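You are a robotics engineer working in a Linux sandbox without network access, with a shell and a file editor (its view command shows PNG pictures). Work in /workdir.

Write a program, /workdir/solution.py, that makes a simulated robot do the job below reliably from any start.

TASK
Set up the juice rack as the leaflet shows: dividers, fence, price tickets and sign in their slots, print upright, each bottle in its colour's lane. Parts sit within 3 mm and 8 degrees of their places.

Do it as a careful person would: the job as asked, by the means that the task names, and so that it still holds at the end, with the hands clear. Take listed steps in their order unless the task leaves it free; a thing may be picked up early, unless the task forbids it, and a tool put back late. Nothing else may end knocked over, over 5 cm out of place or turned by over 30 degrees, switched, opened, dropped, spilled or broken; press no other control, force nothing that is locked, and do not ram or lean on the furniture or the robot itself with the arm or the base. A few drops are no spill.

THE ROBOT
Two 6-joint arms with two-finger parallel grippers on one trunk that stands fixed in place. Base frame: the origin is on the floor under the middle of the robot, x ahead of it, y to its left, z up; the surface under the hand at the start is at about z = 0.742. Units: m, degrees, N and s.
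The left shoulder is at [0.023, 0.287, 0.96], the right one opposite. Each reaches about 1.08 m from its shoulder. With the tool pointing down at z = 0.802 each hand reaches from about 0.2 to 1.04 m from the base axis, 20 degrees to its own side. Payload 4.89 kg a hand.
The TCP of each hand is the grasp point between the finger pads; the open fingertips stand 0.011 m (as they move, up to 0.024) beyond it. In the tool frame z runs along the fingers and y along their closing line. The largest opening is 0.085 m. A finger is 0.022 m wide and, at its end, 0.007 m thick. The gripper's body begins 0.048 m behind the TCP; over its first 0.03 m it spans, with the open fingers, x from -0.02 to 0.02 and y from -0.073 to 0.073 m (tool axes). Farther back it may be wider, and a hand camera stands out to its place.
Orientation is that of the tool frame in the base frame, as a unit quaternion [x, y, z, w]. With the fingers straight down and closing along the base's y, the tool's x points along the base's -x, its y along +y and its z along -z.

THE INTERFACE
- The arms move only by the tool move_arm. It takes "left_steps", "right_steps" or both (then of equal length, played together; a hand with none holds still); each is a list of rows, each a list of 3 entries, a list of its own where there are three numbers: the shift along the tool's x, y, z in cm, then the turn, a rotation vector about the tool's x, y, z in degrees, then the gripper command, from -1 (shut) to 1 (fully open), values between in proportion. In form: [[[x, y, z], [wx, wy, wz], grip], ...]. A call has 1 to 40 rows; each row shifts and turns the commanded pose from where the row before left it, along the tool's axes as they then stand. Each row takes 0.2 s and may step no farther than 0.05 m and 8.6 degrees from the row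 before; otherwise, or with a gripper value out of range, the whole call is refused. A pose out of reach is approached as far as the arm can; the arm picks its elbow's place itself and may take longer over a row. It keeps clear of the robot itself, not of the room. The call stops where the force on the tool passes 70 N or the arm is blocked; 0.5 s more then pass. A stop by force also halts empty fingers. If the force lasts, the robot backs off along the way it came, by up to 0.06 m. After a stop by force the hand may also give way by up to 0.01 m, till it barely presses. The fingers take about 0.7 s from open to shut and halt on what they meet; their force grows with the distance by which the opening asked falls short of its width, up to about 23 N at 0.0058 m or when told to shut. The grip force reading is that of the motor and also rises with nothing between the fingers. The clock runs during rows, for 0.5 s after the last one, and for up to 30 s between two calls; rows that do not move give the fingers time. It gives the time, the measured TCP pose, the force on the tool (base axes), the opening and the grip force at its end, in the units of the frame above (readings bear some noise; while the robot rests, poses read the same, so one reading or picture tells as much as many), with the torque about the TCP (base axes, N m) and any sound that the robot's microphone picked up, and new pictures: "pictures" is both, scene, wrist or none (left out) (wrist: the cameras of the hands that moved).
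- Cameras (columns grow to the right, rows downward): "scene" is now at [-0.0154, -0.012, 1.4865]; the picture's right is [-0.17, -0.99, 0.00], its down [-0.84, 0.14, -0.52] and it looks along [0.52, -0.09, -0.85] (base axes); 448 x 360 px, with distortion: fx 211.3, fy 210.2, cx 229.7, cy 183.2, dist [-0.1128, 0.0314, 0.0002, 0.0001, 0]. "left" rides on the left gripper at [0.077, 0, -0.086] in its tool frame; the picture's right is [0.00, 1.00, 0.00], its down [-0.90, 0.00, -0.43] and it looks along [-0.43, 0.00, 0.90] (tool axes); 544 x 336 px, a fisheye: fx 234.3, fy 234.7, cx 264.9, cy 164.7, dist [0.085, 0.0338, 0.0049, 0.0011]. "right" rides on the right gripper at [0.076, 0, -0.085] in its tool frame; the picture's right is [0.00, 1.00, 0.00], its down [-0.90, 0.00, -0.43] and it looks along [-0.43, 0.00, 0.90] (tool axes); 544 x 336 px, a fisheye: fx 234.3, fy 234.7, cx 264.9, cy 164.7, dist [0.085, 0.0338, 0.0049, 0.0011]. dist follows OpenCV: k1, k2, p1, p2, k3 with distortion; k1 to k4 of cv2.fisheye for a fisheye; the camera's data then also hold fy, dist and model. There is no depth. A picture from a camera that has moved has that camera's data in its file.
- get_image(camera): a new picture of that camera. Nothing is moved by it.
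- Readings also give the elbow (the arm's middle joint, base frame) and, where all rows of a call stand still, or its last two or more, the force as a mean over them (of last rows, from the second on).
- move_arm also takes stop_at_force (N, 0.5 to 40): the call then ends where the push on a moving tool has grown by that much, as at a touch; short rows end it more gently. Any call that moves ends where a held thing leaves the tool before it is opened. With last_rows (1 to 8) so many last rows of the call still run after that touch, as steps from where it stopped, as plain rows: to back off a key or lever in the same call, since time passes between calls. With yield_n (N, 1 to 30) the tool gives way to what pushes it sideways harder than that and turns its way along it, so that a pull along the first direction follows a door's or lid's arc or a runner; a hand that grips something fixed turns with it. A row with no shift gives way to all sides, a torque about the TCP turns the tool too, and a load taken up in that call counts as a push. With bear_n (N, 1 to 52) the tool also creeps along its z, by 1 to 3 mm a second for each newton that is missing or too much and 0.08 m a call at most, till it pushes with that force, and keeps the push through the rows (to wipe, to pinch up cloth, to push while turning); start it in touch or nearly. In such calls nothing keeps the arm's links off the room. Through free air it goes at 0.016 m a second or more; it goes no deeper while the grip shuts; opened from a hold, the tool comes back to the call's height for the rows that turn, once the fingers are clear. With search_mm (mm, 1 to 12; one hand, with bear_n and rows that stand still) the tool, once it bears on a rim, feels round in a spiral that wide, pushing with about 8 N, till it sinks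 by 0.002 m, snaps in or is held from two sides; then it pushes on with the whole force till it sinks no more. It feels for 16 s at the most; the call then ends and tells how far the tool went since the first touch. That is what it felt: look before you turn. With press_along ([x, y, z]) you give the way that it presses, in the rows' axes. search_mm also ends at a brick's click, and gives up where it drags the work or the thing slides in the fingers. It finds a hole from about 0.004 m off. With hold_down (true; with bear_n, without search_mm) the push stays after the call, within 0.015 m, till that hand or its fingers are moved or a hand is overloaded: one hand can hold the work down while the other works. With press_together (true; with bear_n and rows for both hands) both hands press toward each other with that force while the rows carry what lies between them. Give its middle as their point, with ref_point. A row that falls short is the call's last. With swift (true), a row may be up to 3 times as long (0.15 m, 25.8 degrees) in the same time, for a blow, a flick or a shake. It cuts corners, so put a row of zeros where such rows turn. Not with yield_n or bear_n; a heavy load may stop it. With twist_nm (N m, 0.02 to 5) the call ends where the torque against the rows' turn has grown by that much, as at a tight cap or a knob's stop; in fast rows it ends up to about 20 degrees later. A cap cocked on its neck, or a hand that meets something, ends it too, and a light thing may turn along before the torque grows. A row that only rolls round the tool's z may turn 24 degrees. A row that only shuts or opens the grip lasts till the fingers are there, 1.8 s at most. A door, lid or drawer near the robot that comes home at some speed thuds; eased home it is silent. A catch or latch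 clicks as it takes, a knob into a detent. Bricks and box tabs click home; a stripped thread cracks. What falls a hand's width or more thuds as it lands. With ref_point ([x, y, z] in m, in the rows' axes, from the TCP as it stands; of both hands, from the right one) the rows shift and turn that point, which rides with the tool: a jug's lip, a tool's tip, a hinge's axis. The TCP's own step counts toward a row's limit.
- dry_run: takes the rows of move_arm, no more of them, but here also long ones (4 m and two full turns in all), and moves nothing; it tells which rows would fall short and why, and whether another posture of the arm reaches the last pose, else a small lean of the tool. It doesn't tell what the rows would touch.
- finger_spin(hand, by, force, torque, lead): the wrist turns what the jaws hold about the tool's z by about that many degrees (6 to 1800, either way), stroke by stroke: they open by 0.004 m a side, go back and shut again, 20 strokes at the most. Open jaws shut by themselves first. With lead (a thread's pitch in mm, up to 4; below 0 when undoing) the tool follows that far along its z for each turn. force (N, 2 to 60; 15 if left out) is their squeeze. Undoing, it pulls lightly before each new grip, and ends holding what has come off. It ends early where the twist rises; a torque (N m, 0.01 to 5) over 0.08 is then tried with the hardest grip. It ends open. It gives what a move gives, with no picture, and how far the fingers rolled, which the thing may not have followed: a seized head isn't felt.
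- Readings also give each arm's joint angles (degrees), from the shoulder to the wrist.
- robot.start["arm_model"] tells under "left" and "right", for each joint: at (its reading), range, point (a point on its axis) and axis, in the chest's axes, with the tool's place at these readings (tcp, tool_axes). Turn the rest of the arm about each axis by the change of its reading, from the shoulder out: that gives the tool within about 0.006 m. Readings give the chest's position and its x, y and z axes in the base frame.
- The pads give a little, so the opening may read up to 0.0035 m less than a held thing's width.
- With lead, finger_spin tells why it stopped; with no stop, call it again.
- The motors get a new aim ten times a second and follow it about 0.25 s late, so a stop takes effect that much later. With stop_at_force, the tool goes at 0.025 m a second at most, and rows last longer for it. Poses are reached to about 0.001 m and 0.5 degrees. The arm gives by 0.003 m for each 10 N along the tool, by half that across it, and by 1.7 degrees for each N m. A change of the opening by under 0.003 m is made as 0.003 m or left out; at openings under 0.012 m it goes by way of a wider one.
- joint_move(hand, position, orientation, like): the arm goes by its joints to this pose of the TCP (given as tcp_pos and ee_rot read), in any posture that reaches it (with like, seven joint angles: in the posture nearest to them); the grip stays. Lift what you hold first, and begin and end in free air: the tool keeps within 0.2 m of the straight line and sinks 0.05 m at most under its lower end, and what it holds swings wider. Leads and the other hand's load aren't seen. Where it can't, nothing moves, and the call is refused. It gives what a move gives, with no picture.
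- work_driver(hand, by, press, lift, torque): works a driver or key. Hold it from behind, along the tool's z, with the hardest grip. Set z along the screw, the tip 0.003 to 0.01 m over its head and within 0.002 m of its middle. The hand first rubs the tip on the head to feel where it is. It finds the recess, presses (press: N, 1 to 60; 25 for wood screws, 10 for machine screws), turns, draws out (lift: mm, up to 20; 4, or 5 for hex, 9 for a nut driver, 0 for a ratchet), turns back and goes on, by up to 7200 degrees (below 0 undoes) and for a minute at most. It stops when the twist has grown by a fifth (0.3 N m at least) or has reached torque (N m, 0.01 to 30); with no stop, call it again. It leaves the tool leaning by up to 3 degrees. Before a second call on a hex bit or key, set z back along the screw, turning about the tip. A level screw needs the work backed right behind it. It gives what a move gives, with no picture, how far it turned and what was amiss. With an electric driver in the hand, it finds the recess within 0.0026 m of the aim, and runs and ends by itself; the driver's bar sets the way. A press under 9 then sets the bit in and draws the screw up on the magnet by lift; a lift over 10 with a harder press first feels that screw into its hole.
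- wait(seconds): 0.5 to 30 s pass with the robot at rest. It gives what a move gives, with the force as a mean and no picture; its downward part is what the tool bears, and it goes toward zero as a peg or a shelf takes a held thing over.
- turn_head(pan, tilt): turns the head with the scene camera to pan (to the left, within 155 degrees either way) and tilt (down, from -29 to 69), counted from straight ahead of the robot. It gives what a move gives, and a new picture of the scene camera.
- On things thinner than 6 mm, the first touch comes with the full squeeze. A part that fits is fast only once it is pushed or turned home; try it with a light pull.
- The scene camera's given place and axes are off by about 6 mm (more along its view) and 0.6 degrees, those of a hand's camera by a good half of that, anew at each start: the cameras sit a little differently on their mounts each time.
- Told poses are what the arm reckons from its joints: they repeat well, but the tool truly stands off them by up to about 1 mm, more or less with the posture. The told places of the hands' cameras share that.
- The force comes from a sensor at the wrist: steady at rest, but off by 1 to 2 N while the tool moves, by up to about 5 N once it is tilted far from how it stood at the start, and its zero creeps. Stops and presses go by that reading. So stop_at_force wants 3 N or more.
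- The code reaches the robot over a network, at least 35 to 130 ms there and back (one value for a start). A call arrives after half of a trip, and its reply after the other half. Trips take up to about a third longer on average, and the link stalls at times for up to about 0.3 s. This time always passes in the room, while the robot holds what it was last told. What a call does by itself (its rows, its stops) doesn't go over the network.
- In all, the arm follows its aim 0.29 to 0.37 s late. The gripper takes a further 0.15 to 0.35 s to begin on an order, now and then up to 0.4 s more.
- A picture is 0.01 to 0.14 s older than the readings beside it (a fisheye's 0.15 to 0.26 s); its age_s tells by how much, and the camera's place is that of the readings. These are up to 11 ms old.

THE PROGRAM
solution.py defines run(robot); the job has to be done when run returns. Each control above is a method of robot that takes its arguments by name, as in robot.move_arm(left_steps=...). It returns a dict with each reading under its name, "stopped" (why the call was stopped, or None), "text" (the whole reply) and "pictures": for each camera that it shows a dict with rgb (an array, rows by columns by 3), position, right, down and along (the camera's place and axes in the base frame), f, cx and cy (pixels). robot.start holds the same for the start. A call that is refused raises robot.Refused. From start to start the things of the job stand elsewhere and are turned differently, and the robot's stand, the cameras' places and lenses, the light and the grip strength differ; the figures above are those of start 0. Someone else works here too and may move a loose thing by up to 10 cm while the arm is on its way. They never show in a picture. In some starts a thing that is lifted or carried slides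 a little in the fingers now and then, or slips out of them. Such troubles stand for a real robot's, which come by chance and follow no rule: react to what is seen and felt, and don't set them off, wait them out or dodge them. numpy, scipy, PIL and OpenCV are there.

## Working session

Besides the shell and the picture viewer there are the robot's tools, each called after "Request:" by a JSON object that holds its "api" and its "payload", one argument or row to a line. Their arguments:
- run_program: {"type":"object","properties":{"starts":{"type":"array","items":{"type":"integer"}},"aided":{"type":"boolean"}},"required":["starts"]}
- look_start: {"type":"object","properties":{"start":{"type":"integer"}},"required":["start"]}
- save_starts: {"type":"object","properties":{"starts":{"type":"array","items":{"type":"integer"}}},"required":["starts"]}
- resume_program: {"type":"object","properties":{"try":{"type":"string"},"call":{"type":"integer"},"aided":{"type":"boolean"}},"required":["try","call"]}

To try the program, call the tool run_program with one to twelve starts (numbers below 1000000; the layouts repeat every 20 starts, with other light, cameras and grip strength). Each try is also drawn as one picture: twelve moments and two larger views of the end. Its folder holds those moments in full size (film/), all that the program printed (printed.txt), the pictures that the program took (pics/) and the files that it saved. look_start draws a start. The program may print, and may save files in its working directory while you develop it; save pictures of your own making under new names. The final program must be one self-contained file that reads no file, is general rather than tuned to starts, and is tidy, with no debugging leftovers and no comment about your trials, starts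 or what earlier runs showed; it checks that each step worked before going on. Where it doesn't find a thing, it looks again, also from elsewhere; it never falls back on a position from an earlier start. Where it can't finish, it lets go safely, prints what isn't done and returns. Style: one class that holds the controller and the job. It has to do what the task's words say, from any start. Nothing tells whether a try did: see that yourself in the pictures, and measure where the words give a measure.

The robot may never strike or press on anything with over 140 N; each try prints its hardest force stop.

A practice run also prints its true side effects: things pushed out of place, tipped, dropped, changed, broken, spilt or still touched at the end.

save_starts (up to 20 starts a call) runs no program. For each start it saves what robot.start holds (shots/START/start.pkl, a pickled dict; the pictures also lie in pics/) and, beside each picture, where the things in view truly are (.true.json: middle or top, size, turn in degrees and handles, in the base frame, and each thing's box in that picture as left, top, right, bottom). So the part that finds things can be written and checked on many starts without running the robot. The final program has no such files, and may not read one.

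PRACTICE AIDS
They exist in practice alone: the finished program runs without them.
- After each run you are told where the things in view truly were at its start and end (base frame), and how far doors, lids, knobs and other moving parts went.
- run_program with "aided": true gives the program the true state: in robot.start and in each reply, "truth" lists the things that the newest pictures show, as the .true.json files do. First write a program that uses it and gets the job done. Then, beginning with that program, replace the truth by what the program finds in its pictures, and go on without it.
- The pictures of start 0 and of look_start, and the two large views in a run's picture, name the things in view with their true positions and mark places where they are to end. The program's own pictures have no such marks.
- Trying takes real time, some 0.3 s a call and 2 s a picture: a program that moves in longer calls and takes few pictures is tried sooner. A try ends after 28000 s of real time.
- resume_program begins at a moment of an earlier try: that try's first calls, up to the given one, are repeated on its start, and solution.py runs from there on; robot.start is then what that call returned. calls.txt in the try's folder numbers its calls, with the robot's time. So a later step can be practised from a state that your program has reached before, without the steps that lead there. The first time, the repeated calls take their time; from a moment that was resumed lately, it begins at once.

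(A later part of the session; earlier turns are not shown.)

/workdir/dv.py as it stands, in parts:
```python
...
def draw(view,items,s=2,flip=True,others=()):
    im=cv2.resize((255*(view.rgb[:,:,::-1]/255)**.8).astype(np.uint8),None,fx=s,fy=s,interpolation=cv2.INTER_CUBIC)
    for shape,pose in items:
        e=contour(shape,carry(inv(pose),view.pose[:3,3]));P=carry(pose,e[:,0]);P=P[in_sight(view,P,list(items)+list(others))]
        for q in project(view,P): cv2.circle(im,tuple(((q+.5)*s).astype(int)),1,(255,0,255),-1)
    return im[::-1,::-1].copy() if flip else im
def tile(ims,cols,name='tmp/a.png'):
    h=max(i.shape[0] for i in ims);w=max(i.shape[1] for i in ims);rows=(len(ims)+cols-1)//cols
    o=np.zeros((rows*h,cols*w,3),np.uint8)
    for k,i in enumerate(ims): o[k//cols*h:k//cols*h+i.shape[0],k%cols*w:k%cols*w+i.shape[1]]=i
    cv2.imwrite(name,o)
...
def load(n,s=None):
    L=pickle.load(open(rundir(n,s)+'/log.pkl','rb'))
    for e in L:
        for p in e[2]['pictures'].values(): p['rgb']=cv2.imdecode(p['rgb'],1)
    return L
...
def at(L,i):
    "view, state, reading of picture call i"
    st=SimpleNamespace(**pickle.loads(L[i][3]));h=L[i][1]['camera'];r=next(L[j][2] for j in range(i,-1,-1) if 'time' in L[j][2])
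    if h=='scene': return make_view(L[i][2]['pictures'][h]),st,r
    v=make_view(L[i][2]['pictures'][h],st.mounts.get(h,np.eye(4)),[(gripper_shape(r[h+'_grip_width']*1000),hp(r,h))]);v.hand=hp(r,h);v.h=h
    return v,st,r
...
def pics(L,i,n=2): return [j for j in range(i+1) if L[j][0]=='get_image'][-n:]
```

Request:
{"api": "run_program", "payload": {
  "starts": [0,3,8,12,14,19],
  "aided": true
}}

```text
start 0: the program ran to its end; ended at 88 s after 45 calls; force stops 0; side effects: none; picture: runs/027_start0/film.png
truly, at the start (base frame, m): grey juice rack middle [0.497, -0.022, 0.804], turned -6.0 degrees; red sign middle [0.469, 0.215, 0.781], turned 0.0 degrees; clear fence middle [0.469, 0.17, 0.779], turned 0.0 degrees; white divider middle [0.507, 0.125, 0.775], turned 0.0 degrees; white divider middle [0.394, 0.125, 0.775], turned 0.0 degrees; pink price ticket middle [0.304, 0.125, 0.767], turned 0.0 degrees; yellow price ticket middle [0.324, 0.215, 0.767], turned 0.0 degrees; green price ticket middle [0.324, 0.17, 0.767], turned 0.0 degrees; pink juice bottle middle [0.458, -0.16, 0.803], turned -105.0 degrees; pink juice bottle middle [0.335, -0.23, 0.803], turned -96.0 degrees; yellow juice bottle middle [0.398, -0.228, 0.803], turned -88.0 degrees; yellow juice bottle middle [0.332, -0.164, 0.803], turned -62.0 degrees; green juice bottle middle [0.461, -0.225, 0.803], turned -71.0 degrees; green juice bottle middle [0.395, -0.162, 0.803], turned -79.0 degrees; grey parts holder middle [0.419, 0.17, 0.75], turned -90.0 degrees; silver foot middle [0.514, 0.295, 0.761], turned 90.0 degrees
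truly, at the end (base frame, m): grey juice rack middle [0.497, -0.022, 0.804], turned -6.0 degrees; red sign middle [0.469, 0.215, 0.781], turned 0.0 degrees; clear fence middle [0.469, 0.17, 0.779], turned 0.0 degrees; white divider middle [0.507, 0.125, 0.775], turned 0.0 degrees; white divider middle [0.394, 0.125, 0.775], turned 0.0 degrees; pink price ticket middle [0.304, 0.125, 0.767], turned 0.0 degrees; yellow price ticket middle [0.324, 0.215, 0.767], turned 0.0 degrees; green price ticket middle [0.324, 0.17, 0.767], turned 0.0 degrees; pink juice bottle middle [0.451, -0.182, 0.799], turned -111.0 degrees; pink juice bottle middle [0.335, -0.23, 0.803], turned -96.0 degrees; yellow juice bottle middle [0.398, -0.228, 0.803], turned -88.0 degrees; yellow juice bottle middle [0.315, -0.011, 0.765], turned 172.0 degrees; green juice bottle middle [0.468, -0.252, 0.797], turned -74.0 degrees; green juice bottle middle [0.395, -0.162, 0.803], turned -79.0 degrees; bottle tray middle [0.396, -0.195, 0.756], turned -88.0 degrees; folded orange t-shirt middle [0.349, -0.425, 0.771], turned -89.0 degrees
real 144

start 3: the program ran to its end; ended at 105 s after 59 calls; force stops 0; side effects: none; picture: runs/027_start3/film.png
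truly, at the start (base frame, m): grey juice rack middle [0.452, -0.087, 0.804], turned 75.0 degrees; red sign middle [0.479, 0.161, 0.781], turned 3.0 degrees; clear fence middle [0.482, 0.116, 0.779], turned 3.0 degrees; white divider middle [0.522, 0.072, 0.775], turned 3.0 degrees; white divider middle [0.409, 0.067, 0.775], turned 3.0 degrees; pink price ticket middle [0.319, 0.063, 0.767], turned 3.0 degrees; yellow price ticket middle [0.335, 0.154, 0.767], turned 3.0 degrees; green price ticket middle [0.337, 0.109, 0.767], turned 3.0 degrees; pink juice bottle middle [0.532, -0.247, 0.803], turned -107.0 degrees; pink juice bottle middle [0.406, -0.313, 0.803], turned -98.0 degrees; yellow juice bottle middle [0.469, -0.313, 0.803], turned -90.0 degrees; yellow juice bottle middle [0.406, -0.247, 0.803], turned -64.0 degrees; green juice bottle middle [0.532, -0.313, 0.803], turned -73.0 degrees; green juice bottle middle [0.469, -0.247, 0.803], turned -81.0 degrees; orange t-shirt middle [0.681, -0.48, 0.762], its own corners (two of the hem, then the upper outer ends) [[0.631, -0.503, 0.743], [0.685, -0.474, 0.742], [0.714, -0.542, 0.741], [0.637, -0.365, 0.741]], the middle of its top edge [0.726, -0.445, 0.742], 22% lying open; bottle tray middle [0.469, -0.28, 0.756], turned -90.0 degrees
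truly, at the end (base frame, m): grey juice rack middle [0.452, -0.087, 0.804], turned 75.0 degrees; red sign middle [0.479, 0.161, 0.781], turned 3.0 degrees; clear fence middle [0.482, 0.116, 0.779], turned 3.0 degrees; white divider middle [0.522, 0.072, 0.775], turned 3.0 degrees; white divider middle [0.409, 0.067, 0.775], turned 3.0 degrees; pink price ticket middle [0.319, 0.063, 0.767], turned 3.0 degrees; yellow price ticket middle [0.335, 0.154, 0.767], turned 3.0 degrees; green price ticket middle [0.337, 0.109, 0.767], turned 3.0 degrees; pink juice bottle middle [0.528, -0.248, 0.789], turned -146.0 degrees; pink juice bottle middle [0.406, -0.313, 0.803], turned -98.0 degrees; yellow juice bottle middle [0.469, -0.313, 0.803], turned -90.0 degrees; yellow juice bottle middle [0.408, -0.246, 0.803], turned -57.0 degrees; green juice bottle middle [0.461, -0.108, 0.815], turned -81.0 degrees; green juice bottle middle [0.469, -0.247, 0.803], turned -81.0 degrees; bottle tray middle [0.469, -0.28, 0.756], turned -90.0 degrees; silver stem middle [0.6, 0.388, 0.796], turned 90.0 degrees
real 180

start 8: the program ran to its end; ended at 78 s after 45 calls; force stops 0; side effects: none; picture: runs/027_start8/film.png
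truly, at the start (base frame, m): grey juice rack middle [0.371, 0.068, 0.804], turned 99.0 degrees; red sign middle [0.479, 0.308, 0.781], turned 1.0 degrees; clear fence middle [0.48, 0.263, 0.779], turned 1.0 degrees; white divider middle [0.519, 0.218, 0.775], turned 1.0 degrees; white divider middle [0.406, 0.216, 0.775], turned 1.0 degrees; pink price ticket middle [0.316, 0.214, 0.767], turned 1.0 degrees; yellow price ticket middle [0.334, 0.304, 0.767], turned 1.0 degrees; green price ticket middle [0.335, 0.259, 0.767], turned 1.0 degrees; pink juice bottle middle [0.482, -0.097, 0.803], turned -107.0 degrees; pink juice bottle middle [0.356, -0.163, 0.803], turned -98.0 degrees; yellow juice bottle middle [0.419, -0.163, 0.803], turned -90.0 degrees; yellow juice bottle middle [0.356, -0.097, 0.803], turned -64.0 degrees; green juice bottle middle [0.482, -0.163, 0.803], turned -73.0 degrees; green juice bottle middle [0.419, -0.097, 0.803], turned -81.0 degrees; silver foot middle [0.514, 0.395, 0.761], turned 90.0 degrees; red ticket holder middle [0.522, 0.482, 0.766], turned 180.0 degrees
truly, at the end (base frame, m): grey juice rack middle [0.371, 0.068, 0.804], turned 99.0 degrees; red sign middle [0.479, 0.308, 0.781], turned 1.0 degrees; clear fence middle [0.48, 0.263, 0.779], turned 1.0 degrees; white divider middle [0.519, 0.218, 0.775], turned 1.0 degrees; white divider middle [0.406, 0.216, 0.775], turned 1.0 degrees; pink price ticket middle [0.316, 0.214, 0.767], turned 1.0 degrees; yellow price ticket middle [0.334, 0.304, 0.767], turned 1.0 degrees; green price ticket middle [0.335, 0.259, 0.767], turned 1.0 degrees; pink juice bottle middle [0.401, -0.099, 0.781], turned 105.0 degrees; pink juice bottle middle [0.356, -0.163, 0.803],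 turned -98.0 degrees; yellow juice bottle middle [0.42, -0.163, 0.803], turned -89.0 degrees; yellow juice bottle middle [0.354, -0.095, 0.803], turned -61.0 degrees; green juice bottle middle [0.483, -0.163, 0.803], turned -74.0 degrees; green juice bottle middle [0.484, -0.111, 0.783], turned -103.0 degrees; bottle tray middle [0.419, -0.13, 0.756], turned -90.0 degrees; silver stem middle [0.55, 0.538, 0.796], turned 90.0 degrees
real 136

start 12: the program ran to its end; ended at 92 s after 45 calls; force stops 0; side effects: none; picture: runs/027_start12/film.png
truly, at the start (base frame, m): grey juice rack middle [0.585, -0.076, 0.804], turned 22.0 degrees; red sign middle [0.566, 0.161, 0.781], turned 1.0 degrees; clear fence middle [0.567, 0.116, 0.779], turned 1.0 degrees; white divider middle [0.607, 0.072, 0.775], turned 1.0 degrees; white divider middle [0.494, 0.069, 0.775], turned 1.0 degrees; pink price ticket middle [0.404, 0.067, 0.767], turned 1.0 degrees; yellow price ticket middle [0.421, 0.158, 0.767], turned 1.0 degrees; green price ticket middle [0.423, 0.113, 0.767], turned 1.0 degrees; pink juice bottle middle [0.579, -0.239, 0.803], turned -105.0 degrees; pink juice bottle middle [0.456, -0.309, 0.803], turned -96.0 degrees; yellow juice bottle middle [0.519, -0.307, 0.803], turned -88.0 degrees; yellow juice bottle middle [0.453, -0.243, 0.803], turned -62.0 degrees; green juice bottle middle [0.582, -0.305, 0.803], turned -71.0 degrees; green juice bottle middle [0.516, -0.241, 0.803], turned -79.0 degrees; grey parts holder middle [0.518, 0.115, 0.75], turned -89.0 degrees; orange t-shirt middle [0.731, -0.48, 0.762], its own corners (two of the hem, then the upper outer ends) [[0.681, -0.503, 0.743], [0.735, -0.474, 0.742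], [0.764, -0.542, 0.741], [0.687, -0.365, 0.741]], the middle of its top edge [0.776, -0.445, 0.742], 22% lying open
truly, at the end (base frame, m): grey juice rack middle [0.585, -0.076, 0.804], turned 22.0 degrees; red sign middle [0.566, 0.161, 0.781], turned 1.0 degrees; clear fence middle [0.567, 0.116, 0.779], turned 1.0 degrees; white divider middle [0.607, 0.072, 0.775], turned 1.0 degrees; white divider middle [0.494, 0.069, 0.775], turned 1.0 degrees; pink price ticket middle [0.404, 0.067, 0.767], turned 1.0 degrees; yellow price ticket middle [0.421, 0.158, 0.767], turned 1.0 degrees; green price ticket middle [0.423, 0.113, 0.767], turned 1.0 degrees; pink juice bottle middle [0.577, -0.231, 0.784], turned 173.0 degrees; pink juice bottle middle [0.456, -0.309, 0.803], turned -96.0 degrees; yellow juice bottle middle [0.519, -0.307, 0.803], turned -88.0 degrees; yellow juice bottle middle [0.374, 0.026, 0.765], turned 91.0 degrees; green juice bottle middle [0.583, -0.311, 0.803], turned -74.0 degrees; green juice bottle middle [0.517, -0.241, 0.803], turned -79.0 degrees; bottle tray middle [0.518, -0.274, 0.756], turned -88.0 degrees; folded orange t-shirt middle [0.449, -0.475, 0.771], turned -89.0 degrees
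real 151

start 14: the program ran to its end; ended at 90 s after 49 calls; force stops 0; side effects: none; picture: runs/027_start14/film.png
truly, at the start (base frame, m): grey juice rack middle [0.493, -0.04, 0.804], turned -11.0 degrees; red sign middle [0.484, 0.208, 0.781], turned -1.0 degrees; clear fence middle [0.483, 0.163, 0.779], turned -1.0 degrees; white divider middle [0.52, 0.117, 0.775], turned -1.0 degrees; white divider middle [0.407, 0.119, 0.775], turned -1.0 degrees; pink price ticket middle [0.317, 0.121, 0.767], turned -1.0 degrees; yellow price ticket middle [0.339, 0.211, 0.767], turned -1.0 degrees; green price ticket middle [0.338, 0.166, 0.767], turned -1.0 degrees; pink juice bottle middle [0.494, -0.192, 0.803], turned -107.0 degrees; pink juice bottle middle [0.367, -0.257, 0.803], turned -98.0 degrees; yellow juice bottle middle [0.43, -0.257, 0.803], turned -90.0 degrees; yellow juice bottle middle [0.368, -0.191, 0.803], turned -64.0 degrees; green juice bottle middle [0.493, -0.258, 0.803], turned -73.0 degrees; green juice bottle middle [0.431, -0.191, 0.803], turned -81.0 degrees; orange t-shirt middle [0.631, -0.43, 0.762], its own corners (two of the hem, then the upper outer ends) [[0.58, -0.453, 0.743], [0.635, -0.424, 0.742], [0.663, -0.492, 0.741], [0.587, -0.315, 0.741]], the middle of its top edge [0.676, -0.395, 0.742], 22% lying open; silver foot middle [0.514, 0.295, 0.761], turned 90.0 degrees
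truly, at the end (base frame, m): grey juice rack middle [0.493, -0.04, 0.804], turned -11.0 degrees; red sign middle [0.484, 0.208, 0.781], turned -1.0 degrees; clear fence middle [0.483, 0.163, 0.779], turned -1.0 degrees; white divider middle [0.52, 0.117, 0.775], turned -1.0 degrees; white divider middle [0.407, 0.119, 0.775], turned -1.0 degrees; pink price ticket middle [0.317, 0.121, 0.767], turned -1.0 degrees; yellow price ticket middle [0.339, 0.211, 0.767], turned -1.0 degrees; green price ticket middle [0.338, 0.166, 0.767], turned -1.0 degrees; pink juice bottle middle [0.457, -0.047, 0.815], turned -110.0 degrees; pink juice bottle middle [0.367, -0.257, 0.803], turned -98.0 degrees; yellow juice bottle middle [0.43, -0.257, 0.803], turned -95.0 degrees; yellow juice bottle middle [0.368, -0.191, 0.803], turned -64.0 degrees; green juice bottle middle [0.493, -0.258, 0.803], turned -73.0 degrees; green juice bottle middle [0.425, -0.194, 0.803], turned -82.0 degrees; bottle tray middle [0.431, -0.224, 0.756], turned -90.0 degrees; silver stem middle [0.55, 0.438, 0.796], turned 90.0 degrees
real 155

start 19: the program ran to its end; ended at 115 s after 59 calls; force stops 0; side effects: none; picture: runs/027_start19/film.png
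truly, at the start (base frame, m): grey juice rack middle [0.55, -0.086, 0.804], turned 155.0 degrees; red sign middle [0.519, 0.165, 0.781], turned 0.0 degrees; clear fence middle [0.519, 0.12, 0.779], turned 0.0 degrees; white divider middle [0.557, 0.075, 0.775], turned 0.0 degrees; white divider middle [0.444, 0.075, 0.775], turned 0.0 degrees; pink price ticket middle [0.354, 0.075, 0.767], turned 0.0 degrees; yellow price ticket middle [0.374, 0.165, 0.767], turned 0.0 degrees; green price ticket middle [0.374, 0.12, 0.767], turned 0.0 degrees; pink juice bottle middle [0.532, -0.247, 0.803], turned -107.0 degrees; pink juice bottle middle [0.406, -0.313, 0.803], turned -98.0 degrees; yellow juice bottle middle [0.469, -0.313, 0.803], turned -90.0 degrees; yellow juice bottle middle [0.406, -0.247, 0.803], turned -64.0 degrees; green juice bottle middle [0.532, -0.313, 0.803], turned -73.0 degrees; green juice bottle middle [0.469, -0.247, 0.803], turned -81.0 degrees; grey parts holder middle [0.469, 0.12, 0.75], turned -90.0 degrees; orange t-shirt middle [0.681, -0.48, 0.762], its own corners (two of the hem, then the upper outer ends) [[0.63, -0.503, 0.743], [0.685, -0.474, 0.742], [0.713, -0.542, 0.741], [0.637, -0.365, 0.741]], the middle of its top edge [0.726, -0.445, 0.742], 22% lying open
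truly, at the end (base frame, m): grey juice rack middle [0.55, -0.086, 0.804], turned 155.0 degrees; red sign middle [0.519, 0.165, 0.781], turned 0.0 degrees; clear fence middle [0.519, 0.12, 0.779], turned 0.0 degrees; white divider middle [0.557, 0.075, 0.775], turned 0.0 degrees; white divider middle [0.444, 0.075, 0.775], turned 0.0 degrees; pink price ticket middle [0.354, 0.075, 0.767], turned 0.0 degrees; yellow price ticket middle [0.374, 0.165, 0.767], turned 0.0 degrees; green price ticket middle [0.374, 0.12, 0.767], turned 0.0 degrees; pink juice bottle middle [0.532, -0.247, 0.803], turned -107.0 degrees; pink juice bottle middle [0.429, -0.193, 0.765], turned -89.0 degrees; yellow juice bottle middle [0.469, -0.314, 0.803], turned -90.0 degrees; yellow juice bottle middle [0.417, -0.134, 0.773], turned 145.0 degrees; green juice bottle middle [0.531, -0.313, 0.803], turned -67.0 degrees; green juice bottle middle [0.469, -0.248, 0.803], turned -81.0 degrees; bottle tray middle [0.469, -0.281, 0.756], turned -90.0 degrees; orange t-shirt middle [0.681, -0.48, 0.762], its own corners (two of the hem, then the upper outer ends) [[0.63, -0.503, 0.743], [0.685, -0.474, 0.742], [0.713, -0.542, 0.741], [0.637, -0.365, 0.741]], the middle of its top edge [0.726, -0.445, 0.742], 22% lying open
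real 179
```

```bash
cd /workdir && grep -h "DROP\|ERR" runs/027*/notes.txt | cut -c1-220; python - <<'E'
import os;os.chdir('/workdir')
from dv import *
ims=[]
for s in (0,3,8,12,14,19):
    L=load(27,s);i=pics(L,len(L)-1,4)[1];ims.append(draw(at(L,i)[0],[],1))
tile(ims,3)
E
```

```text
[27] DROP yellow transit 0.22 [416.09 -74.35 758.  ] [('y', [0.315, -0.011, 0.765], 90)]
[43] DROP pink transit 0.06 [449.55 -68.36 758.  ] [('p', [0.451, -0.182, 0.799], 51), ('y', [0.315, -0.011, 0.765], 90), ('g', [0.468, -0.252, 0.797], 53)]
[45] ERR the green bottle is not where it was
[27] DROP yellow transit 0.1 [ 511.35 -141.41  758.  ] [('y', [0.374, 0.026, 0.765], 90)]
[43] DROP pink transit 0.32 [ 546.87 -150.86  758.  ] [('p', [0.577, -0.231, 0.784], 117), ('y', [0.374, 0.026, 0.765], 90)]
[45] ERR the green bottle is not where it was
[27] DROP pink transit 0.63 [467.6  -91.69 758.  ] [('p', [0.457, -0.047, 0.815], 0)]
[33] ERR the green bottle left the fingers
[49] DROP yellow lift 0.56 [ 429.53 -258.03  758.  ] [('p', [0.457, -0.047, 0.815], 0)]
[27] DROP pink transit 0.55 [ 497.3  -228.08  758.  ] [('p', [0.432, -0.172, 0.765], 90)]
[43] DROP yellow transit 0.42 [ 470.26 -182.57  758.  ] [('p', [0.429, -0.193, 0.765], 90), ('y', [0.417, -0.134, 0.773], 108)]
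[59] DROP green lift 0.59 [ 532.18 -312.74  758.  ] [('p', [0.429, -0.193, 0.765], 90), ('y', [0.417, -0.134, 0.773], 108)]
[27] DROP pink transit 0.41 [ 466.04 -191.16  758.  ] [('p', [0.528, -0.248, 0.789], 95)]
[43] DROP green transit 0.62 [ 481.66 -165.72  758.  ] [('p', [0.528, -0.248, 0.789], 95), ('g', [0.461, -0.108, 0.815], 0)]
[59] DROP yellow lift 0.07 [ 405.71 -246.49  758.  ] [('p', [0.528, -0.248, 0.789], 95), ('g', [0.461, -0.108, 0.815], 0)]
[27] DROP pink transit 0.45 [412.4  -47.64 758.  ] [('p', [0.401, -0.099, 0.781], 113), ('g', [0.484, -0.111, 0.783], 74)]
[29] ERR the green bottle is not where it was
[45] DROP yellow lift 0.73 [353.57 -96.06 758.  ] [('p', [0.401, -0.099, 0.781], 113), ('g', [0.484, -0.111, 0.783], 74)]
```

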